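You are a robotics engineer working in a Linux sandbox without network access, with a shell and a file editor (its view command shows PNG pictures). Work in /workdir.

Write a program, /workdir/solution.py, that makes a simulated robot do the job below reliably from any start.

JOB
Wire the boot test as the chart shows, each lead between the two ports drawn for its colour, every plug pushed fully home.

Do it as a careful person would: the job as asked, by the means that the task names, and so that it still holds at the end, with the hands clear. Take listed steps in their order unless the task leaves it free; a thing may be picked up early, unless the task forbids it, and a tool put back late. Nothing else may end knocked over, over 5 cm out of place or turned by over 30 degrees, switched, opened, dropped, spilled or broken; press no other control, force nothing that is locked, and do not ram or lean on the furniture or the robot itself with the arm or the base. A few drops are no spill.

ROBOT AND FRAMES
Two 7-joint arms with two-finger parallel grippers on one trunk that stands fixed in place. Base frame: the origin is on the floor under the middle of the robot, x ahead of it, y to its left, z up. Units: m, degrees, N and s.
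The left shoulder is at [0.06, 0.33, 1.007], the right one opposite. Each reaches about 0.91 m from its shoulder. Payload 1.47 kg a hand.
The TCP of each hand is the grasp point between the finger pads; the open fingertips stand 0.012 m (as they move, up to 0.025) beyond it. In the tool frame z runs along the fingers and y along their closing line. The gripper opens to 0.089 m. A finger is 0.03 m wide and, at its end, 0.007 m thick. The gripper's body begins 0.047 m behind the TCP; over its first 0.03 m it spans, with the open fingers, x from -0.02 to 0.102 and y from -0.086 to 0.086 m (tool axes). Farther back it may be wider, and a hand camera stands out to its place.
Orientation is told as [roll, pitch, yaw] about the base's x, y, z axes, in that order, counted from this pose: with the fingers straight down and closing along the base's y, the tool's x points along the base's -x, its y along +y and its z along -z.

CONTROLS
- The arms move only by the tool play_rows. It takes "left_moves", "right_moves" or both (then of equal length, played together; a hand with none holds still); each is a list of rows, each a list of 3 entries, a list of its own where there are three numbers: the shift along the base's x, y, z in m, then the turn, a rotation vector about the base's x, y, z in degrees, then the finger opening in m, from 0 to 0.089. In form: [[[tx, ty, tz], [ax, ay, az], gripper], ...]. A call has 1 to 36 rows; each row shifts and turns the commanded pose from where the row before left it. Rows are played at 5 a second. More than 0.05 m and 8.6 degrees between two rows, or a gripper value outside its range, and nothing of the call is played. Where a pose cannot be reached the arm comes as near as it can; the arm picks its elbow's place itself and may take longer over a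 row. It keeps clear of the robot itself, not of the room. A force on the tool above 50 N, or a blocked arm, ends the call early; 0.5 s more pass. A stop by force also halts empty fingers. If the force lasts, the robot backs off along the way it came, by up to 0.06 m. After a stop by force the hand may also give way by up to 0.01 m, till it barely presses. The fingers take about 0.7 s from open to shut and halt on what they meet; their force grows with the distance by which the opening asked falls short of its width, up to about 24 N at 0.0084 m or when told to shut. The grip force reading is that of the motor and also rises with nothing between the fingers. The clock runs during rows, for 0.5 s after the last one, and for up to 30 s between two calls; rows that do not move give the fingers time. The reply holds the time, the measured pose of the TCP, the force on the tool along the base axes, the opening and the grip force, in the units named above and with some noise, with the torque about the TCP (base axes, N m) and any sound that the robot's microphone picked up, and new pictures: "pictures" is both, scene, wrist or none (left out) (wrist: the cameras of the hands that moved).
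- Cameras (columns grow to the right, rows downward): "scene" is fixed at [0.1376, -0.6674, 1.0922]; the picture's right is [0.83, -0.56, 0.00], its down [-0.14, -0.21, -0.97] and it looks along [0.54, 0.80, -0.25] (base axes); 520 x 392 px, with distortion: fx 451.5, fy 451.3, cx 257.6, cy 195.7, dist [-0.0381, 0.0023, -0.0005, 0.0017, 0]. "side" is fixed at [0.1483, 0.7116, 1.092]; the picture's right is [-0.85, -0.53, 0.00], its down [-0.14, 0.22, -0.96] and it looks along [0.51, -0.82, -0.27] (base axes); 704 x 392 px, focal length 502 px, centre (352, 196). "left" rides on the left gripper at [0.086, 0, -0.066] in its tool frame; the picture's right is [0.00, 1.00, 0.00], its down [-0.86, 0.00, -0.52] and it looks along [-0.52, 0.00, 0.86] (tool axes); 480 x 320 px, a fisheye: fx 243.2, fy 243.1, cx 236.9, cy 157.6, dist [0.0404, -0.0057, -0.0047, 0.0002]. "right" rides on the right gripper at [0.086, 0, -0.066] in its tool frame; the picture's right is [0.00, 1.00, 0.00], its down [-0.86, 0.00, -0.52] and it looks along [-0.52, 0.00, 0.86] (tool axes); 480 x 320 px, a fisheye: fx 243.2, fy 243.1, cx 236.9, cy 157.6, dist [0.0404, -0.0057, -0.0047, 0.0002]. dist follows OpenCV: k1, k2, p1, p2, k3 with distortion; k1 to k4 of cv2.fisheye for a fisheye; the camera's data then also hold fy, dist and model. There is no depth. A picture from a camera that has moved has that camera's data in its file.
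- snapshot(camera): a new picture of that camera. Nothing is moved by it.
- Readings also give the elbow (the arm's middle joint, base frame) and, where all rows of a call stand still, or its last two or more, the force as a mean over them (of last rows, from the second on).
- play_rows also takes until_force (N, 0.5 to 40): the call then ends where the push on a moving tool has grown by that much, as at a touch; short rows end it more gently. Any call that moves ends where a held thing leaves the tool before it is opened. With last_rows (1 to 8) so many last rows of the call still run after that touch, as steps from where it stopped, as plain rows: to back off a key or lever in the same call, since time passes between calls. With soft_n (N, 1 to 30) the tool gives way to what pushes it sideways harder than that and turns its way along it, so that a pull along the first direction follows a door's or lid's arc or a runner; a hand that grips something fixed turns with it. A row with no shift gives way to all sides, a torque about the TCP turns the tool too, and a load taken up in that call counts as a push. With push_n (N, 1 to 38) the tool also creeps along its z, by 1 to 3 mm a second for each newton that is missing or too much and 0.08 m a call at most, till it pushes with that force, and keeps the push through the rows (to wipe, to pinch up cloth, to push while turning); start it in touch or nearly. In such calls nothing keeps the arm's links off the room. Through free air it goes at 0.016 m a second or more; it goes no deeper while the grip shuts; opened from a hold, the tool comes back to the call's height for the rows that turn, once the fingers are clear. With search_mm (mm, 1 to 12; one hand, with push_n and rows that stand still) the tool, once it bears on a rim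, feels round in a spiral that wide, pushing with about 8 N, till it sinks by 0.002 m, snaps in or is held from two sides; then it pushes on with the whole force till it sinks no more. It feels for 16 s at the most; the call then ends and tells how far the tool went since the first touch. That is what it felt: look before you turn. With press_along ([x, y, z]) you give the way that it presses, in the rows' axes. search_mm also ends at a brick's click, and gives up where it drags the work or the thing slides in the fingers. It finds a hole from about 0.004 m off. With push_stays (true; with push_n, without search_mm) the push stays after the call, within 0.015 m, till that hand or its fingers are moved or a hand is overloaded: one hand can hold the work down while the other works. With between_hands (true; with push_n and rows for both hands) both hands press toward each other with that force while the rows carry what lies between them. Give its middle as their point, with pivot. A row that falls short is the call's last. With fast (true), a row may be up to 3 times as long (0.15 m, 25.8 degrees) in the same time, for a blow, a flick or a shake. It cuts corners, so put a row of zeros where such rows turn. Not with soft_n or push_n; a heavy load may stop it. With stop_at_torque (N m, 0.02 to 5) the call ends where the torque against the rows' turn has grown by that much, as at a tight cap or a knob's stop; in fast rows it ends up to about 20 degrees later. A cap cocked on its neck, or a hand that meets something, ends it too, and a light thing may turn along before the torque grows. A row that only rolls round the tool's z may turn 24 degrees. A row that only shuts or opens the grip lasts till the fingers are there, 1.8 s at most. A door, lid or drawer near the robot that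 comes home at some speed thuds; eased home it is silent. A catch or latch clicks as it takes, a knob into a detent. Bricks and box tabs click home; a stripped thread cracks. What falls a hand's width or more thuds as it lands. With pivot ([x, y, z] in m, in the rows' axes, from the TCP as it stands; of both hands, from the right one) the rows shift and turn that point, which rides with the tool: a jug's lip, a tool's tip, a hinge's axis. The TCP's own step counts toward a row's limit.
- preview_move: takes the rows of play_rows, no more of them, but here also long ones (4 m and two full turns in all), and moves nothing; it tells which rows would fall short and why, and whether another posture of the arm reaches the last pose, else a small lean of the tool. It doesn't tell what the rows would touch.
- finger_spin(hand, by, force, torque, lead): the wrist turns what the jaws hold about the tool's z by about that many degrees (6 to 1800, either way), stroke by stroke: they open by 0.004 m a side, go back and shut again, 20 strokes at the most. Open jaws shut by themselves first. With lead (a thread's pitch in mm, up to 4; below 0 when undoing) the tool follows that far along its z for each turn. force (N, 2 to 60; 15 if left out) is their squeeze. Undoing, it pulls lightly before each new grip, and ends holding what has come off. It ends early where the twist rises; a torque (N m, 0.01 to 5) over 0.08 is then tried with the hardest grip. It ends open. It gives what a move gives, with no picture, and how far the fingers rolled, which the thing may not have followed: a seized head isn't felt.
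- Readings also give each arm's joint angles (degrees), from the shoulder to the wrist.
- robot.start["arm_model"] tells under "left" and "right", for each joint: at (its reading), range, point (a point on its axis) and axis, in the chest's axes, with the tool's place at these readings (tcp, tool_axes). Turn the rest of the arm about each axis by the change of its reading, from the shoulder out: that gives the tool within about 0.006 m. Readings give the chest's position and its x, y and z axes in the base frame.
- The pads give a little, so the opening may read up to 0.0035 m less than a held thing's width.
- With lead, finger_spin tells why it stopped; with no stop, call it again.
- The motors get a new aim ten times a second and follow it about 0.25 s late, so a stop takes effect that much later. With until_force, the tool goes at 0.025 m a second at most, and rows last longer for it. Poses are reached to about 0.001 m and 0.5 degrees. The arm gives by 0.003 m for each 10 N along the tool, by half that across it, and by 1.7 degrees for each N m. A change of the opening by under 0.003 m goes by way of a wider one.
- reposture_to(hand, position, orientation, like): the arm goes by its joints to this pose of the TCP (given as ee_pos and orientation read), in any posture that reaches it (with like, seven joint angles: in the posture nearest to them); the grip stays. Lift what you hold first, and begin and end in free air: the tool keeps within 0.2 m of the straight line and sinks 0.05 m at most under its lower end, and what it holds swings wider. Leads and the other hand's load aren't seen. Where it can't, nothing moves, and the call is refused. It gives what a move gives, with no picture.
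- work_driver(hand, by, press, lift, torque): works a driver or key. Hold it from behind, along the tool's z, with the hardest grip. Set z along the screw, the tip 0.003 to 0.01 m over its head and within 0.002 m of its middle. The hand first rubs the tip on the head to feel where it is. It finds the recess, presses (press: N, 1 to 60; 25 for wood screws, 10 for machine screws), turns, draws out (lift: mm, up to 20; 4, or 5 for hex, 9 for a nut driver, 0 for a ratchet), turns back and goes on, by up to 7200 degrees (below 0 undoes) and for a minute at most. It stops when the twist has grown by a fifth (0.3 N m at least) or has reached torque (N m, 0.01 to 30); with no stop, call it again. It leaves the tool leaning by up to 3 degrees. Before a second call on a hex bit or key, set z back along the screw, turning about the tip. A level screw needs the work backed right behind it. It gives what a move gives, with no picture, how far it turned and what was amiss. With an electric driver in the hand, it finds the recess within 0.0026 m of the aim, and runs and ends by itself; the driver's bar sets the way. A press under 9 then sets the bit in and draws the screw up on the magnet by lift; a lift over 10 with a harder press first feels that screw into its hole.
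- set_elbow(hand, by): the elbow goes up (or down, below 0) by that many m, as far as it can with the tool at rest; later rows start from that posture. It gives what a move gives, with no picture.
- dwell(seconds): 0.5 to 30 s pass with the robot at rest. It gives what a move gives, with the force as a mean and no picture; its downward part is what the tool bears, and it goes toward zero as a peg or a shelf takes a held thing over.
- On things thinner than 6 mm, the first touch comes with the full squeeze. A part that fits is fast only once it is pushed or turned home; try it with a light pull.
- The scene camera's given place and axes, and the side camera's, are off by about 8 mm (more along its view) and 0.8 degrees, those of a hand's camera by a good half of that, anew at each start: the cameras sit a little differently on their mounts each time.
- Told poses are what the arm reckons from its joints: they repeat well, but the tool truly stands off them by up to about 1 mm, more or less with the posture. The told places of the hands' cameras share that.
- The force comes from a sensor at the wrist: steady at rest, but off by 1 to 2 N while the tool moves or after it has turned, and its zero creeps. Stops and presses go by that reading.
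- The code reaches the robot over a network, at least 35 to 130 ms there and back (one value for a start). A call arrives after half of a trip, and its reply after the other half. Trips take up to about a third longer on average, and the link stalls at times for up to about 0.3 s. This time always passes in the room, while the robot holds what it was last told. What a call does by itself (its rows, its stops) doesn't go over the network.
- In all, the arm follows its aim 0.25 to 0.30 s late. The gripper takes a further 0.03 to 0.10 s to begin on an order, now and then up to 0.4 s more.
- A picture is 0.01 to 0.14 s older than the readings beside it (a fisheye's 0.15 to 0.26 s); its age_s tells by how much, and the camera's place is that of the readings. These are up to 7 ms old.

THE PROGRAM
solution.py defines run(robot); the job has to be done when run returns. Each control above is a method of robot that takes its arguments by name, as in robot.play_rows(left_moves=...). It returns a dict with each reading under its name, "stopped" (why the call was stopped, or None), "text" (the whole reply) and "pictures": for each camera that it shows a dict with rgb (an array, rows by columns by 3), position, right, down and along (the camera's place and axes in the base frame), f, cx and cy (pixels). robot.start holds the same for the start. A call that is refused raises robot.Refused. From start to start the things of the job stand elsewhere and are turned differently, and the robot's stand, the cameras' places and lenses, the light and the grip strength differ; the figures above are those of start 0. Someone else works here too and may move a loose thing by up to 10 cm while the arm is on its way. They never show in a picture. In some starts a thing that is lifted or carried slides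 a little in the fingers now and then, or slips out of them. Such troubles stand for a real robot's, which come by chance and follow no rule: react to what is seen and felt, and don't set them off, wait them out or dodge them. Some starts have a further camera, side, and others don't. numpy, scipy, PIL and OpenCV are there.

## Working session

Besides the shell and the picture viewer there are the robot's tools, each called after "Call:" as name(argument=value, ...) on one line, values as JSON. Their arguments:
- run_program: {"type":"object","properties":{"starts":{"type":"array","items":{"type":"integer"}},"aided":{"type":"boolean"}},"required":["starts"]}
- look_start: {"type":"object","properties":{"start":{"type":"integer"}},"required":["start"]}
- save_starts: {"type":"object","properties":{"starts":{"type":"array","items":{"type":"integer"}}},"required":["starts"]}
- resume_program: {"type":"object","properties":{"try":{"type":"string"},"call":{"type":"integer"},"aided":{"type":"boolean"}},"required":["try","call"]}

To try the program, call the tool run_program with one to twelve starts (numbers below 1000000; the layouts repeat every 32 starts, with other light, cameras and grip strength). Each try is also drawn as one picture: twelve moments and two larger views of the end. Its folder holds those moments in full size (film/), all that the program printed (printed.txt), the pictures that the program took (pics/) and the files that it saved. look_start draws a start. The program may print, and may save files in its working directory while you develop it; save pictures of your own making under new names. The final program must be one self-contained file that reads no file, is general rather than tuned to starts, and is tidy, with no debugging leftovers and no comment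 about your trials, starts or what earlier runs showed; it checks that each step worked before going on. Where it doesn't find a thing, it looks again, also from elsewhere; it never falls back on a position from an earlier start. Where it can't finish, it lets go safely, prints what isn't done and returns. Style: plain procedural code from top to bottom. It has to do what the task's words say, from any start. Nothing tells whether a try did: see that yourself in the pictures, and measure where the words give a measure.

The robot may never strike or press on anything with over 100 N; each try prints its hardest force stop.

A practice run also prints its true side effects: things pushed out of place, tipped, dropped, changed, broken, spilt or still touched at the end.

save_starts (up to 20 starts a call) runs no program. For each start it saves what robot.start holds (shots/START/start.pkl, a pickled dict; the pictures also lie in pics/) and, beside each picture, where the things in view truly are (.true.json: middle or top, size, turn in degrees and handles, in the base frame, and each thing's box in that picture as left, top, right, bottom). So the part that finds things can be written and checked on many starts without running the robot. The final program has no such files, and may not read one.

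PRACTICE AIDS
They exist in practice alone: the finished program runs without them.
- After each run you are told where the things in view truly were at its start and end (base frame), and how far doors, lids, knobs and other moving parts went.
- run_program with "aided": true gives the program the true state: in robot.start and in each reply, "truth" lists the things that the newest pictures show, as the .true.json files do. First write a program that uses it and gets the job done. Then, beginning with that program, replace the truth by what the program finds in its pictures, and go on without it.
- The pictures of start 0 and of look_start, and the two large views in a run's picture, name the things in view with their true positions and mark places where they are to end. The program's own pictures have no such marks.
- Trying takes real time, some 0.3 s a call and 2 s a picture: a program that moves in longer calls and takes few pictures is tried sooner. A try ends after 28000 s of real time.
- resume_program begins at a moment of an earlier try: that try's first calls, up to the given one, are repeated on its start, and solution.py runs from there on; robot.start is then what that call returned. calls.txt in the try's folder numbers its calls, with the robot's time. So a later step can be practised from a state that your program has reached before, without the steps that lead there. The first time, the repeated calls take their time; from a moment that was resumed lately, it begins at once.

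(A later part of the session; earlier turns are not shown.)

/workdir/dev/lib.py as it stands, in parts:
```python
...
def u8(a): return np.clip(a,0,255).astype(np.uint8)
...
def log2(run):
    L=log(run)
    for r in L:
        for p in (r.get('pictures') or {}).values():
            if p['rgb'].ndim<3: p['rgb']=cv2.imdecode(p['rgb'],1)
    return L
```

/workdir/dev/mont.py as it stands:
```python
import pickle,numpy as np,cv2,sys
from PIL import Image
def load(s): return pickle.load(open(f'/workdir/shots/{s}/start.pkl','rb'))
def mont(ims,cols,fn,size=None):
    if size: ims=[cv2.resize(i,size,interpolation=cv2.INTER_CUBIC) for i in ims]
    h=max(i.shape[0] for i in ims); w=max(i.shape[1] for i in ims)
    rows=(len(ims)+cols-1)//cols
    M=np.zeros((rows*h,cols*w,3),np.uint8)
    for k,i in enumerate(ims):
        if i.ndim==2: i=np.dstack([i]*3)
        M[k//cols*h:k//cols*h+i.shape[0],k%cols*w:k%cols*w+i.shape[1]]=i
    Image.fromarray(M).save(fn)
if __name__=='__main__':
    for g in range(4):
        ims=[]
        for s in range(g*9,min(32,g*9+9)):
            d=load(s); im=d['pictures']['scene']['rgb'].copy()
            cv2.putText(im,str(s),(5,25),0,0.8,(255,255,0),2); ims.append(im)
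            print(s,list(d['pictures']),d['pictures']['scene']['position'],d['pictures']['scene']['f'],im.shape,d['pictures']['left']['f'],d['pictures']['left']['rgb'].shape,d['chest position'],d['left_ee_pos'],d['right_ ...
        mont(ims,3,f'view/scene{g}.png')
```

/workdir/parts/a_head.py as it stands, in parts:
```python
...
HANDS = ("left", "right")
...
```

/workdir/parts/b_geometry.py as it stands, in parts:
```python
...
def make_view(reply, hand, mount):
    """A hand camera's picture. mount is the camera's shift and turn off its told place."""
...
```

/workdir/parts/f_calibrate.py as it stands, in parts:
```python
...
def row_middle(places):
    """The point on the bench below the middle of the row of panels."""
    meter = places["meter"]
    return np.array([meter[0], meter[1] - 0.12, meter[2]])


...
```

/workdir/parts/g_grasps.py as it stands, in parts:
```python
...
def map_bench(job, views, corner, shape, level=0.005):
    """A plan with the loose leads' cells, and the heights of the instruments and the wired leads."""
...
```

```bash
cd /workdir && cat parts/g_grasps.py parts/h_order.py
```

```text
# ---------------------------------------------------------------- choosing grips

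def port_point(job, port, out=0.0, aside=0.0):
    """A point at a port's height, so many mm out from it and to its right."""
    name, right = PORTS[port]
    return panel_point(job["places"][name], right + aside, PORT_HEIGHT, -out)


def port_yaw(job, port):
    return job["places"][PORTS[port][0]][3]


def open_ports(job, colour):
    return [port for port in WIRING[colour] if port not in job["wired"]]


def hull_mask(plan, corners):
    mask = np.zeros(plan["bench"].shape, np.uint8)
    paint_hull(mask, to_cells(plan, corners)[:, ::-1], 1)
    return mask > 0


def loop_mask(job, plan, colour):
    """The part of the bench that a lead hangs over once it is wired."""
    left, right = (port_point(job, port, LOOP_LENGTH) for port in WIRING[colour])
    sides = [port_point(job, port, out, side * aside)
             for port in WIRING[colour] for out, aside in ((0, 8), (135, 14)) for side in (1, -1)]
    return hull_mask(plan, sides + [0.75 * left + 0.25 * right, 0.25 * left + 0.75 * right])


def map_bench(job, views, corner, shape, level=0.005):
    """A plan with the loose leads' cells, and the heights of the instruments and the wired leads."""
    places = job["places"]
    cases = {name: case_corners(name, place, 2.5) for name, place in places.items()}
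    plan = make_plan(views, cases.values(), np.append(corner[:2], places["meter"][2] + level), shape)
    plan["leads"] = {colour: lead_mask(plan, colour) for colour in WIRING}
    plan["cases"] = np.zeros(shape)
    plan["cases"][max(int(to_cells(plan, places["meter"])[0]) - 2, 0):] = 0.078
    for name, corners in cases.items():
        plan["cases"][hull_mask(plan, corners)] = np.ptp(corners[:, 2])
    plan["loops"] = np.zeros(shape, bool)
    for port in job["wired"]:
        plan["loops"] |= hull_mask(plan, [port_point(job, port, out, aside) for out in (0, 75) for aside in (-9, 9)])
    for colour in WIRING:
        if not open_ports(job, colour):
            plan["loops"] |= loop_mask(job, plan, colour)
    return plan


def heights_round(plan, plug):
    """How high everything but the plug itself stands on the plan."""
    own = hull_mask(plan, plug_area(plug, (-40, 32), (-13, 13)).reshape(-1, 3))
    body = hull_mask(plan, plug_area(plug, (-20, 32), (-9, 9)).reshape(-1, 3))
    layers = [plan["cases"], LOOP_HEIGHT * plan["loops"]]
    for colour, mask in plan["leads"].items():
        rest = ~(own if colour == plug["colour"] else body)
        thick = cv2.morphologyEx(mask.astype(np.uint8), cv2.MORPH_OPEN, disc(11))
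        layers += [CABLE * (mask & rest), 0.012 * thick * rest]
    return np.max(layers, 0)


@functools.lru_cache
def hand_points(opening):
    """Points that fill the hand, in tool axes from between its fingertips."""
    points = []
    for boxes, outward, spacing in ((FINGER_BOXES, opening / 2, 3.5), (BODY_BOXES, 0, 14)):
        for box in boxes:
            spots = box_corners(*(np.linspace(low, high, int((high - low) / spacing) + 2) for low, high in box))
            points += [(spots * MM + [0, outward, 0]) * [1, side, -1] for side in (1, -1)]
    return np.concatenate(points)


def hand_at(pose, opening):
    return pose[:3] + hand_points(opening) @ tool_axes(*pose[3:]).T


def hand_is_clear(job, plan, heights, pose, opening):
    points = hand_at(pose, opening)
    below = ndimage.map_coordinates(heights, to_cells(plan, points).T, order=0)
    return np.all(points[:, 2] - job["places"]["meter"][2] > below - 0.2 * MM)


def holding_pose(hand, hold, at, yaw, roll=0.0):
    """The hand's pose that puts the middle of a held plug at a point, pointing along yaw."""
    angles = [roll, hold["pitch"], hand_yaw(hand, yaw + hold["flip"])]
    return np.append(at - tool_axes(*angles) @ hold["offset"], angles)


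def home_pose(job, hand, hold):
    """The hand's pose with its plug home in the port, or None if this grip can't take it there."""
    shape, port = PLUGS[hold["colour"]], hold["port"]
    middle = port_point(job, port, shape["length"] / 2 / MM)
    for roll in (0, 10, 20, 30, 37) if shape is BANANA else (0,):
        pose = holding_pose(hand, hold, middle, port_yaw(job, port), -SIDE[hand] * roll)
        if not hold["flip"] and in_reach(job, hand, shifted(pose, [0.005, 0, 0])):
            return pose
    return None


def make_grasp(job, hand, plug, flip, roll, pitch, lift, back, slack):
    """A grip so far behind the plug's middle, with the lowest corner of the fingers lift above the bench."""
    shape, axes = PLUGS[plug["colour"]], tool_axes(roll, pitch, 0)
    opening = shape["width"] + slack
    depth = (shape["thickness"] / 2 - lift + (hand_points(opening) @ axes[2]).min()) / -axes[2, 2]
    offset = axes.T @ (back * heading(flip)) - [0, 0, depth]
    grasp = dict(plug, flip=flip, pitch=pitch, lift=lift, opening=opening, offset=offset)
    grasp["at"] = np.append(plug["at"][:2], job["places"]["meter"][2] + shape["thickness"] / 2)
    grasp["pose"] = holding_pose(hand, grasp, grasp["at"], plug["yaw"], roll)
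    grasp["cost"] = (abs(roll) + abs(pitch) / 2 + flip / 6 + (6 * lift + abs(back - 0.006) - 1.5 * slack) / MM
                     + 50 * (home_pose(job, hand, grasp) is None))
    return grasp


def find_grasp(job, plan, hand, plug):
    """The best way for a hand to grip a plug without touching anything else, or None."""
    rolls = [side * roll for roll in (6, 11, 16, 21, 26, 30) for side in (1, -1) if roll <= PLUGS[plug["colour"]]["roll"]]
    ways = [(0, pitch, lift, slack) for pitch, lift in ((0, 0), (-8, 0), (-15, 0), (0, CABLE)) for slack in (0.012, 0.006)]
    ways += [(roll, 0, 0, 0.007) for roll in rolls]
    grasps = [make_grasp(job, hand, plug, flip, roll, pitch, lift, back, slack)
              for flip in (0, 180) for roll, pitch, lift, slack in ways for back in (0.006, 0.012)]
    heights, width = heights_round(plan, plug), PLUGS[plug["colour"]]["width"]
    for grasp in sorted(grasps, key=lambda grasp: grasp["cost"]):
        if in_reach(job, hand, grasp["pose"]) and all(hand_is_clear(job, plan, heights, grasp["pose"], opening)
                                                      for opening in (grasp["opening"], width)):
            return grasp
    return None


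def hands_fit(plugs):
    """Whether the two hands have room beside each other over a pair of plugs."""
    left, right = (hand_at(np.append(plug["at"], [0, 0, plug["yaw"]]), 0.026) for plug in plugs)
    return left[:, 1].min() - right[:, 1].max() > 0.02


def plan_grasps(job, plan, plugs):
    """Which hand takes which of a lead's loose plugs, and how."""
    grasps = {(hand, index): find_grasp(job, plan, hand, plug) for hand in HANDS for index, plug in enumerate(plugs)
              if all(np.linalg.norm(plug["at"] - spot) > 0.01 for spot in job["misses"])}
    grasps = {key: grasp for key, grasp in grasps.items() if grasp}
    pair = {hand: grasps.get((hand, index)) for index, hand in enumerate(HANDS)}
    if all(grasp and not grasp["flip"] for grasp in pair.values()) and hands_fit(plugs):
        return pair
    ranked = sorted(grasps, key=lambda key: grasps[key]["cost"] + grasps[key]["flip"])
    return {hand: grasps[hand, index] for hand, index in ranked[:1]}


# ---------------------------------------------------------------- choosing what to do next

def survey(job):
    """Looks over the bench; gives its plan and, for each lead not yet wired, its loose plugs and their grips."""
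    job["opening"] = dict.fromkeys(HANDS, WIDE_OPEN)
    views = []
    for stand in SURVEY_LOOKS:
        goals = both_hands(row_middle(job["places"]), *stand)
        views += look(job, goals)
    if not instruments_stayed(job, views):
        calibrate(job)
    plan = map_bench(job, views, row_middle(job["places"]) - [0.29, 0.46, 0], (340, 860))
    leads = {}
    for colour in WIRING:
        ports = open_ports(job, colour)
        plugs = sorted(find_plugs(plan, colour)[:len(ports)], key=lambda plug: -plug["at"][1])
        if len(plugs) == 1 and plugs[0]["yaw"] < 0:
            ports.reverse()
        plugs = [dict(plug, port=port) for plug, port in zip(plugs, ports)]
        if ports:
            leads[colour] = dict(plugs=plugs, grasps=plan_grasps(job, plan, plugs))
            dbg("lead", colour, [(np.round((p["at"] - job["places"]["meter"][:3])[:2] * 1000).tolist(), round(p["yaw"]), round(float(p["score"]), 2)) for p in plugs], {h[0]: (g["pose"][3:5].tolist(), g["flip"], g["lift"], round(g["cost"])) for h, g in leads[colour]["grasps"].items()})
    return plan, leads


def hinders(job, plan, leads, other, colour):
    """Whether another loose lead lies on this one, crowds a plug of it, or would be hemmed in by its loop."""
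    loop, gap = distance_to(loop_mask(job, plan, colour)), distance_to(plan["leads"][other])
    gripped = [grasp["port"] for grasp in leads[colour]["grasps"].values()]
    return (lies_on(plan["leads"][other], plan["leads"][colour])
            or any(read_plan(plan, loop, plug_area(plug, (-22, 10), (-22, 22))).min() < 0.002
                   for plug in leads[other]["plugs"])
            or any(read_plan(plan, gap, plug_area(plug, (-15, 0), (0,))).min() < 0.02
                   for plug in leads[colour]["plugs"] if plug["port"] not in gripped))


def choose_step(job, plan, leads):
    """The lead to take next and, if it is only to be laid aside, the leads that it must make way for."""
    pairs = list(itertools.permutations(leads, 2))
    hindering = {pair for pair in pairs if hinders(job, plan, leads, *pair)}
    crossing = {(upper, lower) for upper, lower in pairs if lies_on(plan["leads"][upper], plan["leads"][lower])}
    dbg("hinder", sorted(hindering), "cross", sorted(crossing))
    free = [colour for colour in leads if leads[colour]["grasps"] and all(lower != colour for _, lower in crossing)]
    free = free or [colour for colour in leads if leads[colour]["grasps"]]

    def trouble(order):
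        moves = sum(any((colour, earlier) in hindering for earlier in order[:index])
                    for index, colour in enumerate(order))
        return len(open_ports(job, order[0])), moves

    for order in sorted(itertools.permutations(leads), key=trouble):
        for index, colour in enumerate(order):
            if (colour, order[0]) in hindering and colour in free and job["shifts"][colour] < 2:
                return colour, order[:index]
        if order[0] in free:
            return order[0], ()
    return None, ()


def lack(distances, needed):
    return np.clip(1 - distances / needed, 0, 1)


def berth_costs(job, plan, colour, earlier):
    """For each cell: how bad a place it is for a plug of this lead, and for its cable."""
    none = np.zeros_like(plan["bench"])
    others = np.any([none] + [mask for other, mask in plan["leads"].items()
                              if other != colour and open_ports(job, other)], 0)
    favoured = np.any([none] + [plan["leads"][other] for other in earlier], 0)
    loops = np.any([plan["loops"]] + [loop_mask(job, plan, other) for other in earlier], 0)
    for_plug = (20 * lack(distance_to(~plan["bench"]), 0.022) + 6 * lack(distance_to(plan["cases"]), 0.075)
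                + 3 * lack(distance_to(loops), 0.035) + 3 * lack(distance_to(others), 0.03))
    for_cable = 4 * lack(distance_to(favoured), 0.03) + 0.5 * lack(distance_to(others), 0.025)
    return for_plug, for_cable


def worst_along(plan, layer, firsts, lasts):
    return read_plan(plan, layer, np.linspace(firsts, lasts, 40)).max(0)


def bench_spots(plan):
    spots = grid(plan["origin"], [MM, 0, 0], [0, MM, 0], plan["bench"].shape)
    return spots[::6, ::8][plan["bench"][::6, ::8]]


def first_in_reach(job, costs, places):
    """Of candidate places (for each hand: points and yaws), the poses for the cheapest that the hands can reach."""
    for index in np.argsort(costs):
        goals = {}
        for hand, (points, yaws) in places.items():
            hold = job["held"][hand]
            height = job["places"]["meter"][2] + PLUGS[hold["colour"]]["thickness"] / 2 + MM
            goals[hand] = holding_pose(hand, hold, np.append(points[index, :2], height), yaws[index])
        if all(in_reach(job, hand, goal) for hand, goal in goals.items()):
            break
    dbg("berth", float(costs[index]), {h: np.round(g, 3).tolist() for h, g in goals.items()})
    return goals


def berth_for_pair(job, plan, colour, earlier):
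    """Where both hands lay a lead down straight."""
    for_plug, for_cable = berth_costs(job, plan, colour, earlier)
    spots, angles = bench_spots(plan), np.arange(66, 115, 4)
    lefts, yaws = np.tile(spots, (len(angles), 1)), np.repeat(angles, len(spots))
    rights = np.concatenate([spots - SPANS[colour] * heading(angle) for angle in angles])
    costs = worst_along(plan, for_cable + 0.5 * plan["loops"], lefts, rights)
    for hand, points in zip(HANDS, (lefts, rights)):
        costs += read_plan(plan, for_plug, points) + 0.4 * np.linalg.norm(points - pose_of(job, hand)[:3], axis=1)
    return first_in_reach(job, costs, dict(left=(lefts, yaws), right=(rights, yaws - 180)))


def berth_for_pull(job, plan, hand, earlier, tail):
    """Where one hand draws a lead to, its other plug trailing behind from the point tail."""
    hold = job["held"][hand]
    for_plug, for_cable = berth_costs(job, plan, hold["colour"], earlier)
    span, spots = np.linalg.norm(hold["at"] - tail), bench_spots(plan)
    lengths = np.linalg.norm(spots - tail, axis=1) + 1e-6
    tails = spots + (tail - spots) * np.minimum((span + 0.01) / lengths, 1)[:, None]
    costs = (read_plan(plan, for_plug, spots) + 1.5 * read_plan(plan, for_plug, tails)
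             + worst_along(plan, for_cable, spots, tails) + 0.3 * worst_along(plan, for_cable, tail, tails)
             + 10 * worst_along(plan, lack(distance_to(plan["loops"]), 0.02), hold["at"], spots)
             + 100 * np.maximum(span - lengths, 0) + 1.5 * np.linalg.norm(spots - hold["at"], axis=1))
    return first_in_reach(job, costs, {hand: (spots, yaw_of(spots - tail))})


def berth_for_plug(job, plan, hand, wish, yaw):
    """Where one hand lays its plug down near a point."""
    for_plug, _ = berth_costs(job, plan, job["held"][hand]["colour"], ())
    spots = bench_spots(plan)
    costs = read_plan(plan, for_plug, spots) + 15 * np.linalg.norm((spots - wish)[:, :2], axis=1)
    return first_in_reach(job, costs, {hand: (spots, np.full(len(spots), yaw))})
```

```bash
cd /workdir && cat parts/i_handling.py parts/k_main.py dev/spy.py dev/lib.py dev/show.py dev/v2.py; ls dev runs
```

```text
# ---------------------------------------------------------------- handling the leads

def at_height(job, pose, height):
    return np.concatenate([pose[:2], [job["places"]["meter"][2] + height], pose[3:]])


def raise_hands(job, hands, height):
    return move(job, {hand: at_height(job, pose_of(job, hand), height) for hand in hands}, step=0.015)


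def make_way(job, hand, goal):
    """Takes the other hand, if it is empty, well away from where this one is to go."""
    other = HANDS[1 - HANDS.index(hand)]
    if other not in job["held"] and SIDE[other] * (pose_of(job, other)[1] - goal[1]) < 0.27:
        x, _, z = row_middle(job["places"]) + [-0.13, 0, 0.13]
        move(job, {other: np.array([x, goal[1] + SIDE[other] * 0.29, z, 0, 0, SIDE[other] * 45])})


def release(job, hand):
    """Opens the fingers a little and draws them off the plug."""
    hold = job["held"].pop(hand, None)
    grip(job, hand, PLUGS[hold["colour"]]["width"] + 0.01 if hold else 0.026)
    move(job, {hand: backed(pose_of(job, hand), 0.07)}, step=0.02)


def look_closely(job, hand, grasp):
    """Hovers over a plug, following it if it has moved; gives the grip as planned from there, or None."""
    for _ in range(3):
        make_way(job, hand, grasp["pose"])
        job["opening"][hand] = 0.05
        views = look(job, {hand: backed(grasp["pose"], 0.065)})
        plan = map_bench(job, views, grasp["at"] - 0.14, (280, 280))
        expected = grasp["at"]
        plugs = [plug for plug in find_plugs(plan, grasp["colour"]) if np.linalg.norm(plug["at"] - expected) < 0.03]
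        grasp = plugs and find_grasp(job, plan, hand, dict(plugs[0], port=grasp["port"]))
        dbg("close", hand, [(p["at"].round(4).tolist(), round(p["yaw"], 1), round(float(p["score"]), 2)) for p in plugs], grasp and (grasp["pose"][3:].round().tolist(), grasp["lift"], grasp["opening"]))
        if not grasp or np.linalg.norm(grasp["at"] - expected) < 0.008:
            return grasp
    return None


def take(job, hand, grasp):
    """Grips a plug that lies on the bench; tells whether it is held well."""
    missed_at = grasp["at"]
    grasp = look_closely(job, hand, grasp)
    if grasp:
        pose, shape = grasp["pose"], PLUGS[grasp["colour"]]
        job["opening"][hand] = grasp["opening"]
        move(job, {hand: backed(pose, 0.055)})
        move(job, {hand: backed(pose, 0.02)}, step=0.015)
        play(job, {hand: backed(pose, 0 if grasp["lift"] else -0.002)}, step=0.004, until_force=16)
        landed = np.linalg.norm((pose_of(job, hand) - pose)[:3]) < 0.003
        dbg("landed", (pose_of(job, hand) - pose)[:3] * 1000)
        if landed and shape["gripped"] < grip(job, hand, 0.0) < shape["width"] + 0.0015:
            pose = pose_of(job, hand)
            offset = tool_axes(*pose[3:]).T @ (grasp["at"] - pose[:3])
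            job["held"][hand] = dict(grasp, offset=offset * [1, 0, 1])
            return True
        release(job, hand)
    dbg("MISS", hand)
    job["misses"].append(missed_at)
    return False


def lift_clear(job, plan):
    """Lifts a lead by both ends, first drawing it out from under any wired loop."""
    poses = {hand: pose_of(job, hand) for hand in HANDS}
    under = worst_along(plan, plan["loops"] * 1.0, [poses["left"][:3]], [poses["right"][:3]])[0] > 0
    height, out = (0.025, 0.205) if under else (0.05, 0.09)
    front = job["places"]["meter"][0] - out
    goals = {hand: at_height(job, np.append(min(pose[0], front), pose[1:]), height) for hand, pose in poses.items()}
    return raise_hands(job, HANDS, height) and move(job, goals, step=0.02) and raise_hands(job, HANDS, 0.11)


def set_down(job, goals):
    """Carries the held plugs level to above their goals, and lays them there."""
    move(job, {hand: shifted(goal, (pose_of(job, hand) - goal)[2] * UP) for hand, goal in goals.items()}, step=0.02)
    move(job, {hand: shifted(goal, 0.018 * UP) for hand, goal in goals.items()}, step=0.02)
    play(job, goals, step=0.004, until_force=8)
    for hand in goals:
        release(job, hand)


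def line_up(job, hand, home):
    """Brings a plug before its port. If the other hand holds the lead's other end, it waits alongside."""
    before = shifted(home, -0.05 * heading(home[5]))
    goals = {hand: before}
    for other, hold in job["held"].items():
        if other != hand:
            apart = max(HANDS_APART, abs(port_point(job, hold["port"])[1] - before[1]))
            goals[other] = np.append(before[:3] + [-0.02, SIDE[other] * apart, 0.03], [0, hold["pitch"], SIDE[other] * 10])
    make_way(job, hand, before)
    above = {each: shifted(goal, [-0.03, 0, 0.045]) for each, goal in goals.items()}
    return move(job, above, step=0.02) and move(job, goals, step=0.02)


def push_home(job, hand, home):
    """Pushes a plug that is lined up into its port; tells whether it went fully home."""
    ahead, pin = heading(home[5]), PLUGS[job["held"][hand]["colour"]]["pin"]

    def short_by():
        return (home - pose_of(job, hand))[:3] @ ahead

    look(job, {hand: shifted(home, -(pin + 0.006) * ahead)})
    dbg("INHAND", hand, job["held"].get(hand))
    heard = play(job, {hand: shifted(home, 0.007 * ahead)}, step=0.003, until_force=20).get("heard") or ""
    dbg("pushed", short_by() * 1000, heard, job["reply"][hand + "_wrist_force"])
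    if "snap" not in heard and hand in job["held"]:
        reply = play(job, {hand: pose_of(job, hand)}, rests=6, push_n=16, search_mm=6, press_along=ahead.tolist())
        heard = reply.get("heard") or ""
        dbg("SEARCHED", short_by() * 1000, reply["text"][-400:])
    if "snap" in heard:
        push = -np.dot(job["reply"][hand + "_wrist_force"], ahead)
        play(job, {hand: shifted(pose_of(job, hand), -0.3 * MM * max(push, 0) * ahead)})
        return True
    move(job, {hand: shifted(pose_of(job, hand), -0.04 * ahead)}, step=0.008)
    return False


def plug_in(job, plan):
    """Plugs in what the hands hold. A plug that can't go in is laid down to be taken afresh."""
    for hand in list(job["held"]):
        hold = job["held"].get(hand)
        home = hold and home_pose(job, hand, hold)
        if home is None:
            continue
        if not line_up(job, hand, home) or hand not in job["held"]:
            break
        if push_home(job, hand, home):
            job["wired"].add(hold["port"])
            release(job, hand)
        elif hand not in job["held"]:
            break
    for hand, hold in list(job["held"].items())[:1]:
        raise_hands(job, job["held"], 0.08)
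        if len(job["held"]) == 2:
            set_down(job, berth_for_pair(job, plan, hold["colour"], ()))
        else:
            goals = berth_for_plug(job, plan, hand, port_point(job, hold["port"], 150 if hold["flip"] else 110), 0.0)
            make_way(job, hand, goals[hand])
            set_down(job, goals)


def handle(job, plan, colour, lead, earlier):
    """Takes a lead up, and wires it or lays it where it and the earlier leads can be wired."""
    dbg("HANDLE", colour, earlier)
    if not all(take(job, hand, grasp) for hand, grasp in lead["grasps"].items()):
        for hand in list(job["held"]):
            release(job, hand)
        return
    job["shifts"][colour] += bool(earlier)
    if len(job["held"]) == 2:
        if lift_clear(job, plan) and earlier and len(job["held"]) == 2:
            set_down(job, berth_for_pair(job, plan, colour, earlier))
    else:
        for hand, hold in list(job["held"].items()):
            tails = [plug["at"] for plug in lead["plugs"] if plug["port"] != hold["port"]]
            tail = tails[0] if tails else hold["at"] - SPANS[colour] * heading(hold["yaw"])
            if len(open_ports(job, colour)) == 2 and np.linalg.norm(tail - hold["at"]) > 0.6 * SPANS[colour]:
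                goals = berth_for_pull(job, plan, hand, earlier, tail)
                make_way(job, hand, goals[hand])
                raise_hands(job, [hand], 0.025)
                set_down(job, goals)
            else:
                raise_hands(job, [hand], 0.07)
    plug_in(job, plan)


# ---------------------------------------------------------------- the job

def unwind(job):
    """Brings back into the working posture an arm whose shoulder has wound itself up."""
    for hand, pose in both_hands(row_middle(job["places"]), *OVERVIEW).items():
        if abs(job["reply"][hand + "_joint angles"][2]) > 60:
            move(job, both_hands(row_middle(job["places"]), *OVERVIEW))
            reposture(job, hand, pose)


def run(robot):
    start = robot.start
    job = dict(robot=robot, reply=start, held={}, wired=set(), misses=[], popped=False,
               shifts=dict.fromkeys(WIRING, 0), opening=dict.fromkeys(HANDS, WIDE_OPEN),
               mounts={hand: np.zeros(6) for hand in HANDS},
               shoulders={hand: np.add(start["chest position"], start["arm_model"][hand]["point"][0]) for hand in HANDS})
    dbg("JOB", job)
    for hand, pose in both_hands(FIRST_LOOK, 0, 0.2, 0.03, -10, 0).items():
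        reposture(job, hand, pose)
    if not (calibrate(job) or calibrate(job)):
        print("Not done: the instruments were not found, so no lead is wired.")
        return
    for _ in range(ROUNDS):
        if len(job["wired"]) == len(PORTS):
            break
        unwind(job)
        plan, leads = survey(job)
        colour, earlier = choose_step(job, plan, leads)
        if colour:
            handle(job, plan, colour, leads[colour], earlier)
        elif job["misses"]:
            job["misses"].clear()
        else:
            break
    job["opening"] = dict.fromkeys(HANDS, WIDE_OPEN)
    look(job, both_hands(row_middle(job["places"]), *OVERVIEW))
    missing = [port for port in PORTS if port not in job["wired"]]
    print("Not done: no plug is home in " + ", ".join(missing) + "." if missing else "All eight plugs are home.")


# ---- dev wrapper
import pickle as _pk, traceback as _tb, time as _time
_run = run
_LOG = []
_J = {}
def dbg(*a):
    if a[0] == "JOB": _J['job'] = a[1]; return
    if a[0] == "INHAND":
        job, hand, h = _J['job'], a[1], a[2]
        r = [r for r in _LOG if 'n' in r][-1]
        T = [t for t in r.get('truth') or [] if h and t['name'] == h['colour'] + ' plug']
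        if not T: return
        p = pose_of(job, hand); e = p[:3] + tool_axes(*p[3:]) @ h['offset'] + heading(p[5]) * PLUGS[h['colour']]['pin'] / 2
        t = min(T, key=lambda t: np.linalg.norm(t['centre'] - e))
        a = ('inhand', hand, h['port'], p[3:].round(), ((t['centre'] - e) * 1000).round(1), t.get('yaw'), t.get('tilt'), r[hand + '_gripper_width'])
    _LOG.append(dict(note=" ".join(str(np.round(x, 4).tolist()) if isinstance(x, (np.ndarray, float)) else str(x) for x in a)))
class _Spy:
    def __init__(s, r):
        s._r = r; s.Refused = r.Refused; s.n = 0
        s.start = {k: v for k, v in r.start.items() if k != 'truth'}
        _LOG.append(dict(r.start, call='start', n=0))
    def __getattr__(s, name):
        def f(**kw):
            who = '/'.join(x.name for x in _tb.extract_stack()[:-1] if x.filename == __file__ and x.name not in ('run', 'play'))
            try:
                r = getattr(s._r, name)(**kw)
            except s.Refused as e:
                dbg('REFUSED', name, who, e); raise
            s.n += 1
            _LOG.append(dict(r, call=name, who=who, n=s.n, args={k: v for k, v in kw.items()}, state=_pk.loads(_pk.dumps({k: v for k, v in _J.get('job', {}).items() if k not in ('robot', 'reply')}))))
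            return {k: v for k, v in r.items() if k != 'truth'}
        return f
def run(robot):
    t = _time.process_time()
    try:
        _run(_Spy(robot))
    finally:
        for r in _LOG:
            if r.get('pictures'):
                r['pictures'] = {c: dict(p, rgb=cv2.imencode('.png', np.asarray(p['rgb'], np.uint8))[1]) for c, p in r['pictures'].items()}
        dbg('cpu', _time.process_time() - t)
        _pk.dump(_LOG, open('log.pkl', 'wb'))
import glob,sys,pickle,time
sys.path.insert(0,'/workdir/dev')
from mont import mont
exec(''.join(open(f).read() for f in sorted(glob.glob('/workdir/parts/*.py'))))
np.set_printoptions(precision=4,suppress=True,linewidth=170)
S5=[1,3,4,7,9,12,13,18,19,23,28,30]
def log(run): return pickle.load(open(glob.glob(f'/workdir/runs/{run}')[0]+'/log.pkl','rb'))
NAMES={'power supply':'supply','current meter':'meter','board tester':'tester','boot logger':'logger'}
def true_places(L):
    P={}
    for r in L:
        for t in r.get('truth',[]):
            if t['name'] in NAMES and NAMES[t['name']] not in P:
                yaw=t['yaw']+90; c=np.array(t['centre'])-0.065*heading(yaw)
                P[NAMES[t['name']]]=np.array([c[0],c[1],.74,yaw])
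    return P
def u8(a): return np.clip(a,0,255).astype(np.uint8)
def dbg(*a): print(*a)
def log2(run):
    L=log(run)
    for r in L:
        for p in (r.get('pictures') or {}).values():
            if p['rgb'].ndim<3: p['rgb']=cv2.imdecode(p['rgb'],1)
    return L
from lib import *
L=log(sys.argv[1]); a=int(sys.argv[2]) if len(sys.argv)>2 else 0; b=int(sys.argv[3]) if len(sys.argv)>3 else 9999
n=0
for r in L:
    n=r.get('n',n)
    if not a<=n<=b: continue
    if 'note' in r: print('   #',r['note']); continue
    if 'args' not in r or len(sys.argv)>4: continue
    hs=[h for h in HANDS if h+'_moves' in r['args'] or r['args'].get('hand')==h]
    ex={k:v for k,v in r.items() if not k.startswith(('left_','right_','chest','left joints','right joints')) and k not in ('text','truth','pictures','args','who','call','n','time') and v is not None}
    o=[]
    for h in hs:
        p=pose_of({'reply':r},h)
        o.append('%s %.1f %.1f %.1f|%.0f %.0f %.0f F%s g%.1f'%(h[0],*(p[:3]*1000-[0,0,740]),*p[3:],np.round(r[h+'_wrist_force']).astype(int).tolist(),r[h+'_gripper_width']*1000))
    print(n,'/'.join(r['who'].split('/')[-2:]),' '.join(o),'P' if r.get('pictures') else '',str(ex)[:200] if ex else '')
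from lib import *
L={r['n']:r for r in log2(sys.argv[1]) if 'n' in r}
ims=[]
for a in sys.argv[3:]:
    n=int(a[:-1]); c={'l':'left','r':'right','s':'scene','d':'side'}[a[-1]]
    im=L[n]['pictures'][c]['rgb']; im=im[::-1,::-1].copy() if c in HANDS else im.copy()
    cv2.putText(im,a,(4,16),0,.5,(255,255,0),1); ims.append(im)
mont(ims,int(sys.argv[2]),'view/a.png')
dev:
build.sh
cal5.pkl
e1.py
e2.py
e3.py
e4.py
e5.py
e6.py
e7.py
geo.py
lib.py
mont.py
s1.py
s2.py
show.py
spy.py
v1.py
v2.py
x1.py
xhead.py

runs:
003_start0
004_start0
005_start1
005_start12
005_start13
005_start18
005_start19
005_start23
005_start28
005_start3
005_start30
005_start4
005_start7
005_start9
006_start32
006_start33
006_start34
006_start35
006_start36
006_start37
006_start38
006_start39
006_start40
006_start41
006_start42
006_start43
007_start38
008_start28
009_start38
```

```bash
cd /workdir && python dev/show.py 009_start38 0 9999 notes | cut -c1-260 | head -120; ls runs/009_start38; ls shots | head -50
```

```text
   # lead red [([-117.0, 111.0], 83, 0.81), ([-156.0, -199.0], -98, 0.81)] {'l': ([0.0, 0.0], 0, 0, -18), 'r': ([0.0, 0.0], 0, 0, -18)}
   # lead yellow [([-98.0, 10.0], 97, 0.86), ([-63.0, -301.0], -75, 0.89)] {'l': ([0.0, 0.0], 0, 0, -18), 'r': ([11.0, 0.0], 0, 0, 0)}
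   # lead white [([-77.0, 83.0], 93, 0.87), ([-51.0, -230.0], -76, 0.93)] {'l': ([0.0, -15.0], 0, 0, -10), 'r': ([11.0, 0.0], 0, 0, 0)}
   # lead black [([-219.0, -371.0], -89, 0.69)] {'r': ([0.0, 0.0], 0, 0, -18)}
   # hinder [('red', 'black'), ('red', 'white'), ('white', 'black'), ('white', 'red'), ('yellow', 'black'), ('yellow', 'red'), ('yellow', 'white')] cross []
   # HANDLE yellow ()
   # close left [([0.5501, 0.0742, 0.7446], np.float64(97.2), 0.82)] ([0.0, 0.0, 97.0], 0, 0.026000000000000002)
   # landed [0.8705, 0.0517, 0.6261]
   # close right [([0.5862, -0.2422, 0.7446], np.float64(-74.9), 0.88)] ([6.0, 0.0, -75.0], 0, 0.021)
   # landed [0.0691, 0.9593, 0.2384]
   # inhand left meter OUT [0.0, 0.0, 0.0] [-2.1, -0.1, 0.6] -90.0 90 0.0131
   # pushed -2.353 snap [-11.3, 3.2, 3.8]
   # inhand right tester + [-0.0, -0.0, -0.0] [-1.3, 0.1, 0.8] -90.0 90 0.0137
   # pushed -1.1932 snap [-14.9, -3.9, 4.6]
   # lead red [([-117.0, 111.0], 83, 0.81), ([-156.0, -199.0], -97, 0.81)] {'l': ([0.0, 0.0], 0, 0, -18), 'r': ([0.0, 0.0], 0, 0, -18)}
   # lead white [([-77.0, 82.0], 93, 0.87), ([-51.0, -229.0], -75, 0.92)] {'l': ([0.0, 0.0], 0, 0, 32), 'r': ([11.0, 0.0], 0, 0, 0)}
   # lead black [([-219.0, -371.0], -89, 0.68)] {'r': ([0.0, 0.0], 0, 0, -18)}
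   # hinder [('red', 'black'), ('red', 'white'), ('white', 'black'), ('white', 'red')] cross []
   # HANDLE white ('red',)
   # close left [([0.5716, 0.1486, 0.7446], np.float64(94.2), 0.88)] ([0.0, 0.0, 94.0], 0, 0.029)
   # landed [0.8006, 0.0644, 0.6261]
   # close right [([0.5998, -0.1686, 0.7446], np.float64(-80.5), 0.88)] ([11.0, 0.0, -81.0], 0, 0.024)
   # landed [-0.1614, 0.6527, -0.0563]
   # berth 0.1998 {'left': [0.468, 0.244, 0.741, 0.0, 0.0, 90.0], 'right': [0.468, -0.056, 0.744, 0.0, 0.0, -90.0]}
   # lead red [([-117.0, 111.0], 83, 0.82), ([-156.0, -199.0], -97, 0.81)] {'l': ([0.0, 0.0], 0, 0, -18), 'r': ([0.0, 0.0], 0, 0, -18)}
   # lead white [([-184.0, 194.0], 87, 0.87), ([-181.0, -128.0], -90, 0.81)] {'l': ([0.0, -15.0], 0, 0, -10), 'r': ([0.0, 0.0], 0, 0, -18)}
   # lead black [([-219.0, -371.0], -89, 0.66)] {'r': ([0.0, 0.0], 0, 0, -18)}
   # hinder [('red', 'black'), ('red', 'white'), ('white', 'black')] cross []
   # HANDLE red ()
   # close left [([0.5335, 0.1758, 0.7446], np.float64(82.5), 0.82)] ([0.0, 0.0, 82.0], 0, 0.026000000000000002)
   # landed [0.5775, -0.0866, 0.8261]
   # close right [([0.4935, -0.1407, 0.7446], np.float64(-97.6), 0.86)] ([0.0, 0.0, -98.0], 0, 0.026000000000000002)
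   # landed [1.1277, -0.2251, 0.2261]
   # inhand left supply + [-0.0, 0.0, 0.0] [-2.1, -0.4, 1.7] -90.0 90 0.0131
   # pushed -1.826 snap [-14.0, 2.1, 4.1]
   # inhand right meter IN [10.0, -0.0, -0.0] [-0.8, 0.3, 1.0] -90.0 90 0.0137
   # pushed -1.3205 snap [-12.9, -4.4, 4.4]
   # lead white [([-184.0, 194.0], 87, 0.89), ([-181.0, -124.0], -90, 0.76)] {'l': ([0.0, 0.0], 0, 0, 32), 'r': ([0.0, 0.0], 0, 0, -9)}
   # lead black [([-219.0, -370.0], -89, 0.67)] {'r': ([0.0, 0.0], 0, 0, -18)}
   # hinder [('white', 'black')] cross []
   # HANDLE white ()
   # close left [([0.4667, 0.2556, 0.7446], np.float64(87.2), 0.9)] ([0.0, 0.0, 87.0], 0, 0.029)
   # landed [0.1848, 0.5163, 0.4261]
   # close right [([0.4684, -0.0634, 0.7446], np.float64(-90.1), 0.9)] ([0.0, 0.0, -90.0], 0, 0.029)
   # landed [0.3143, 0.2424, 0.5267]
   # inhand right logger DATA [0.0, 0.0, 1.0] [-0.1, -0.4, 0.3] -89.0 90 0.0173
   # pushed -0.3827 snap [-16.5, -1.9, 6.9]
   # berth 0.0416 {'left': [0.534, -0.142, 0.741, 0.0, 0.0, 0.0]}
   # lead white [([-127.0, -167.0], 38, 0.84)] {'r': ([0.0, 0.0], 0, 0, -18)}
   # lead black [([-219.0, -371.0], -89, 0.68)] {'r': ([0.0, 0.0], 0, 0, -18)}
   # hinder [('white', 'black')] cross []
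   # HANDLE white ()
   # close right [([0.5235, -0.105, 0.7446], np.float64(36.8), 0.86)] ([0.0, 0.0, 37.0], 0, 0.029)
   # landed [1.2057, 0.144, 0.2262]
   # inhand right tester DATA [-0.0, 0.0, -0.0] [0.0, -0.5, -0.2] -90.0 92 0.0167
   # pushed -0.1549 snap [-14.6, -2.9, 6.6]
   # lead black [([-219.0, -371.0], -89, 0.63)] {'r': ([0.0, 0.0], 0, 0, -18)}
   # hinder [] cross []
   # HANDLE black ()
   # close right [([0.4307, -0.3104, 0.7446], np.float64(-90.4), 0.79)] ([0.0, 0.0, -90.0], 0, 0.026000000000000002)
   # landed [0.0105, 0.2733, 0.1261]
   # berth 0.0117 {'right': [0.432, -0.312, 0.741, 0.0, 0.0, -90.238]}
   # lead black [([-218.0, -378.0], -90, 0.66)] {'r': ([0.0, 0.0], 0, 0, -18)}
   # hinder [] cross []
   # HANDLE black ()
   # close right [([0.4321, -0.3174, 0.7446], np.float64(-90.5), 0.82)] ([0.0, 0.0, -91.0], 0, 0.026000000000000002)
   # landed [0.723, 0.483, 0.4262]
   # berth 0.0018 {'right': [0.432, -0.311, 0.741, 0.0, 0.0, -90.555]}
   # lead black [([-218.0, -378.0], -91, 0.67)] {'r': ([0.0, 0.0], 0, 0, -18)}
   # hinder [] cross []
   # HANDLE black ()
   # close right [([0.4314, -0.3172, 0.7446], np.float64(-90.0), 0.83)] ([0.0, 0.0, -90.0], 0, 0.026000000000000002)
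   # landed [0.6722, 0.9176, 0.4261]
   # berth 0.0021 {'right': [0.432, -0.311, 0.741, 0.0, 0.0, -89.951]}
   # lead black [([-218.0, -378.0], -91, 0.66)] {'r': ([0.0, 0.0], 0, 0, -18)}
   # hinder [] cross []
   # HANDLE black ()
   # close right [([0.4321, -0.318, 0.7446], np.float64(-89.5), 0.83)] ([0.0, 0.0, -89.0], 0, 0.026000000000000002)
   # landed [0.318, 0.2331, 0.6261]
   # berth 0.0015 {'right': [0.432, -0.311, 0.741, 0.0, 0.0, -89.467]}
   # lead black [([-217.0, -378.0], -89, 0.62)] {'r': ([0.0, 0.0], 0, 0, -18)}
   # hinder [] cross []
   # HANDLE black ()
   # close right [([0.4318, -0.3172, 0.7446], np.float64(-89.9), 0.82)] ([0.0, 0.0, -90.0], 0, 0.026000000000000002)
   # landed [0.4295, -0.077, 0.3261]
   # berth 0.002 {'right': [0.432, -0.312, 0.741, 0.0, 0.0, -89.876]}
   # lead black [([-218.0, -379.0], -89, 0.63)] {'r': ([0.0, 0.0], 0, 0, -18)}
   # hinder [] cross []
   # HANDLE black ()
   # close right [([0.4321, -0.3192, 0.7446], np.float64(-89.2), 0.82)] ([0.0, 0.0, -89.0], 0, 0.026000000000000002)
   # landed [-0.116, 0.6247, 0.4261]
   # berth 0.0104 {'right': [0.432, -0.319, 0.741, 0.0, 0.0, -89.237]}
   # lead black [([-218.0, -385.0], -89, 0.65)] {'r': ([0.0, 0.0], 0, 0, -18)}
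   # hinder [] cross []
   # HANDLE black ()
   # close right [([0.4312, -0.3251, 0.7446], np.float64(-89.3), 0.83)] ([0.0, 0.0, -89.0], 0, 0.026000000000000002)
   # landed [0.4045, -0.8391, 0.4262]
   # berth 0.0024 {'right': [0.432, -0.32, 0.741, 0.0, 0.0, -89.164]}
   # lead black [([-218.0, -386.0], -89, 0.75)] {'r': ([0.0, 0.0], 0, 0, -18)}
   # hinder [] cross []
   # HANDLE black ()
   # close right [([0.4315, -0.3253, 0.7446], np.float64(-87.2), 0.83)] ([0.0, 0.0, -87.0], 0, 0.026000000000000002)
   # landed [0.7954, -0.3009, 0.3261]
   # berth 0.1666 {'right': [0.485, -0.416, 0.741, 0.0, 0.0, -82.244]}
   # lead black [([-165.0, -484.0], -82, 0.8)] {'r': ([0.0, 0.0], 0, 0, -18)}
   # hinder [] cross []
   # HANDLE black ()
   # close right [([0.4855, -0.4218, 0.7446], np.float64(-81.2), 0.82)] ([0.0, 0.0, -81.0], 0, 0.026000000000000002)
   # landed [0.219, 0.4891, 0.3264]
   # berth 2.8207 {'right': [0.604, -0.416, 0.741, 0.0, 0.0, -67.722]}
   # cpu 33.3275
calls.txt
film
film.png
log.pkl
pics
printed.txt
solution.py
0
1
10
11
12
13
14
15
16
17
18
19
2
20
21
22
23
24
25
26
27
28
29
3
30
31
4
5
6
7
8
9
```

View /workdir/start0/pics/000_side.png

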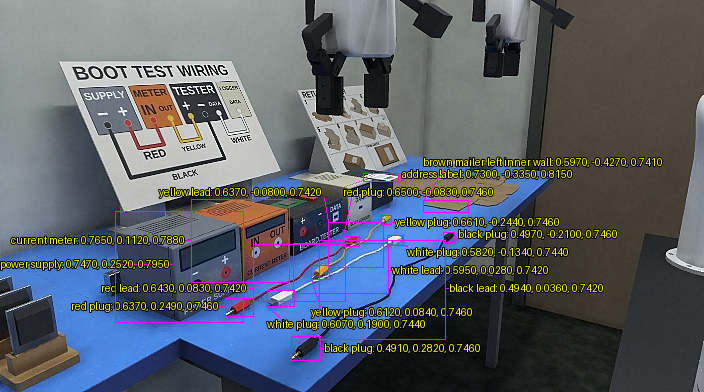

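```bash
cd /workdir && cat > dev/p1.py <<'EOF'
# show the survey plan(s) of a run: p1.py RUN k [k..]  (k-th survey)
from lib import *
def surveys(L):
    S=[r for r in L if 'n' in r and r.get('pictures') and 'survey' in r.get('who','') and 'calibrate' not in r['who']]
    G=[];last=-9
    for r in S:
        if r['n']-last>2: G.append([])
        G[-1].append(r); last=r['n']
    return G
def job_of(r): return dict(r['state'],reply=r)
def views_of(rs): return [make_view(r,h,r['state']['mounts'][h]) for r in rs for h in HANDS if h in r['pictures']]
def paint(plan):
    out=np.zeros(plan['bench'].shape+(3,),np.float32)+plan['bench'][...,None]*np.float32([0,60,120])
    for c,col in dict(red=(255,0,0),yellow=(255,255,0),white=(255,255,255),black=(0,255,0)).items():
        out+=plan['cover'][c][...,None]*(np.float32(col)-out)
    return out
if __name__=='__main__':
    L=log2(sys.argv[1]); G=surveys(L); ims=[]
    for k in sys.argv[2:]:
        rs=G[int(k)]; job=job_of(rs[-1]); print([r['n'] for r in rs])
        plan=map_bench(job,views_of(rs),row_middle(job['places'])-[0.29,0.46,0],(340,860))
        ims+=[u8(plan['image'])[::-1,::-1].copy(),u8(paint(plan))[::-1,::-1].copy()]
    mont(ims,2 if len(ims)>2 else 1,'view/a.png')
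EOF
cd dev && python p1.py 009_start38 0 && cd .. && mv dev/view/a.png view/b.png 2>/dev/null; ls view | head; cat dev/mont.py
```

```text
[8, 9]Traceback (most recent call last):
  File "/workdir/dev/p1.py", line 23, in <module>
    mont(ims,2 if len(ims)>2 else 1,'view/a.png')
    ~~~~^^^^^^^^^^^^^^^^^^^^^^^^^^^^^^^^^^^^^^^^^
  File "/workdir/dev/mont.py", line 12, in mont
    Image.fromarray(M).save(fn)
    ~~~~~~~~~~~~~~~~~~~~~~~^^^^
    fp = builtins.open(filename, "w+b")
FileNotFoundError: [Errno 2] No such file or directory: 'view/a.png'
ls: cannot access 'view': No such file or directory
cat: dev/mont.py: No such file or directory
```

```bash
cd /workdir && python dev/p1.py 009_start38 0 && cp view/a.png view/b.png && python dev/v2.py 009_start38 2 8l 8r 9l 9r
```

```text
[8, 9]
```

View /workdir/view/b.png

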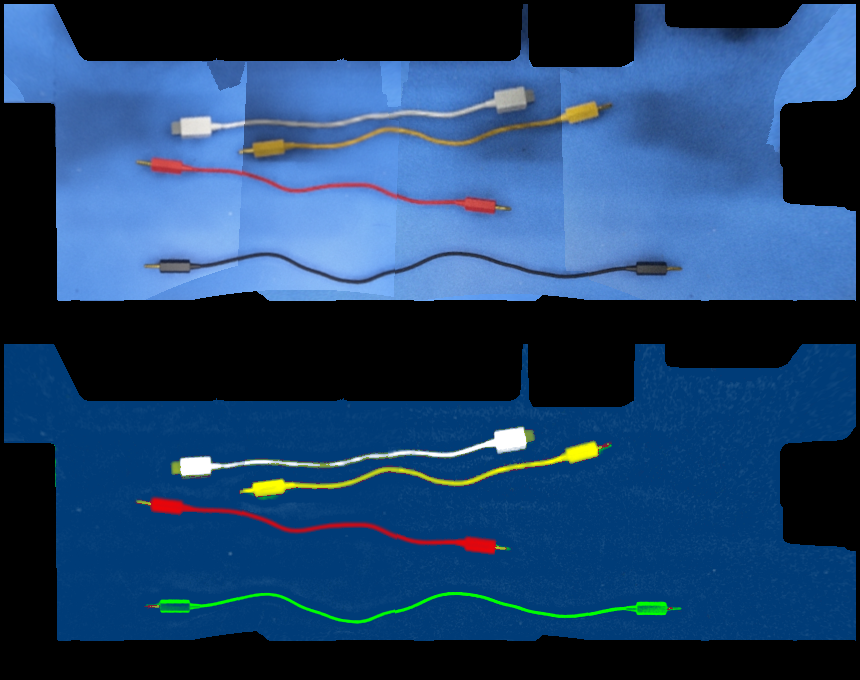

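View /workdir/view/a.png

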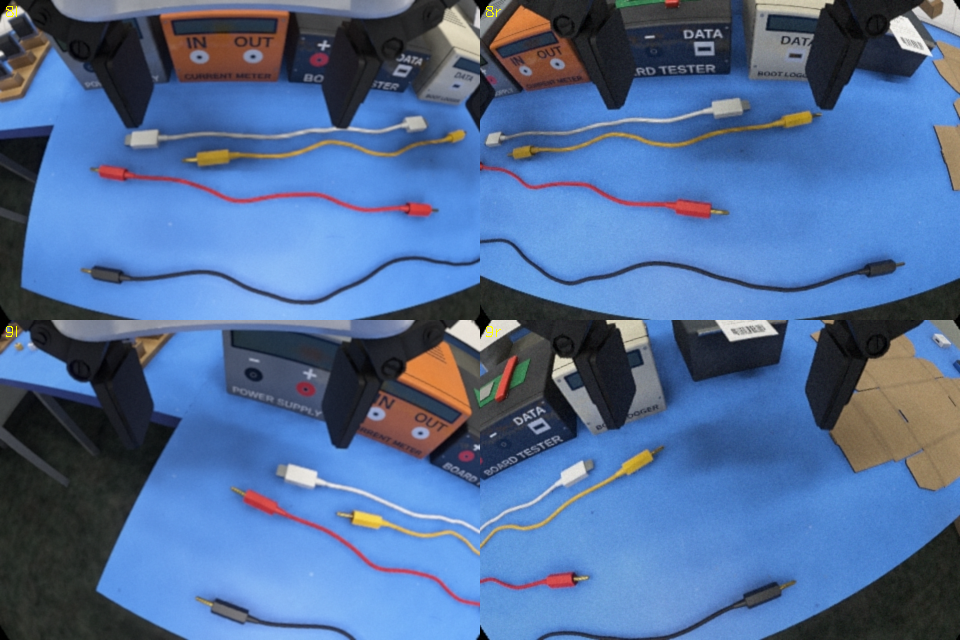

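```bash
cd /workdir && cat > /tmp/t.py <<'EOF'
import sys; sys.path.insert(0,'/workdir/dev')
from p1 import *
L=log2('009_start38'); G=surveys(L); rs=G[0]; job=job_of(rs[-1])
plan=map_bench(job,views_of(rs),row_middle(job['places'])-[0.29,0.46,0],(340,860))
im=plan['image'][::-1,::-1]
print(im[255:280:2,175].round()); print(im[258:280:2,652].round()); print('white tongue',im[127,175].round(), im[98,530].round()); print('shadow',im[158,268].round(),im[170,268].round())
big=cv2.resize(u8(im[90:300,120:330]),None,fx=4,fy=4,interpolation=cv2.INTER_NEAREST)
mont([big],1,'view/a.png')
EOF
python /tmp/t.py
```

```text
[[102. 141. 213.]
 [ 99. 135. 200.]
 [ 61.  81. 126.]
 [ 31.  38.  63.]
 [ 93.  94. 104.]
 [115. 115. 119.]
 [114. 113. 118.]
 [112. 113. 120.]
 [ 51.  63.  91.]
 [102. 139. 199.]
 [117. 162. 236.]
 [116. 163. 237.]
 [118. 167. 237.]]
[[ 58.  91. 150.]
 [ 63.  90. 142.]
 [ 22.  35.  64.]
 [ 20.  27.  43.]
 [ 69.  69.  74.]
 [ 66.  65.  69.]
 [ 67.  67.  72.]
 [ 56.  58.  65.]
 [ 29.  43.  74.]
 [ 78. 118. 184.]
 [ 78. 125. 195.]]
white tongue [139. 139. 138.] [ 94. 100.  99.]
shadow [ 49.  74. 118.] [ 86. 141. 221.]
```

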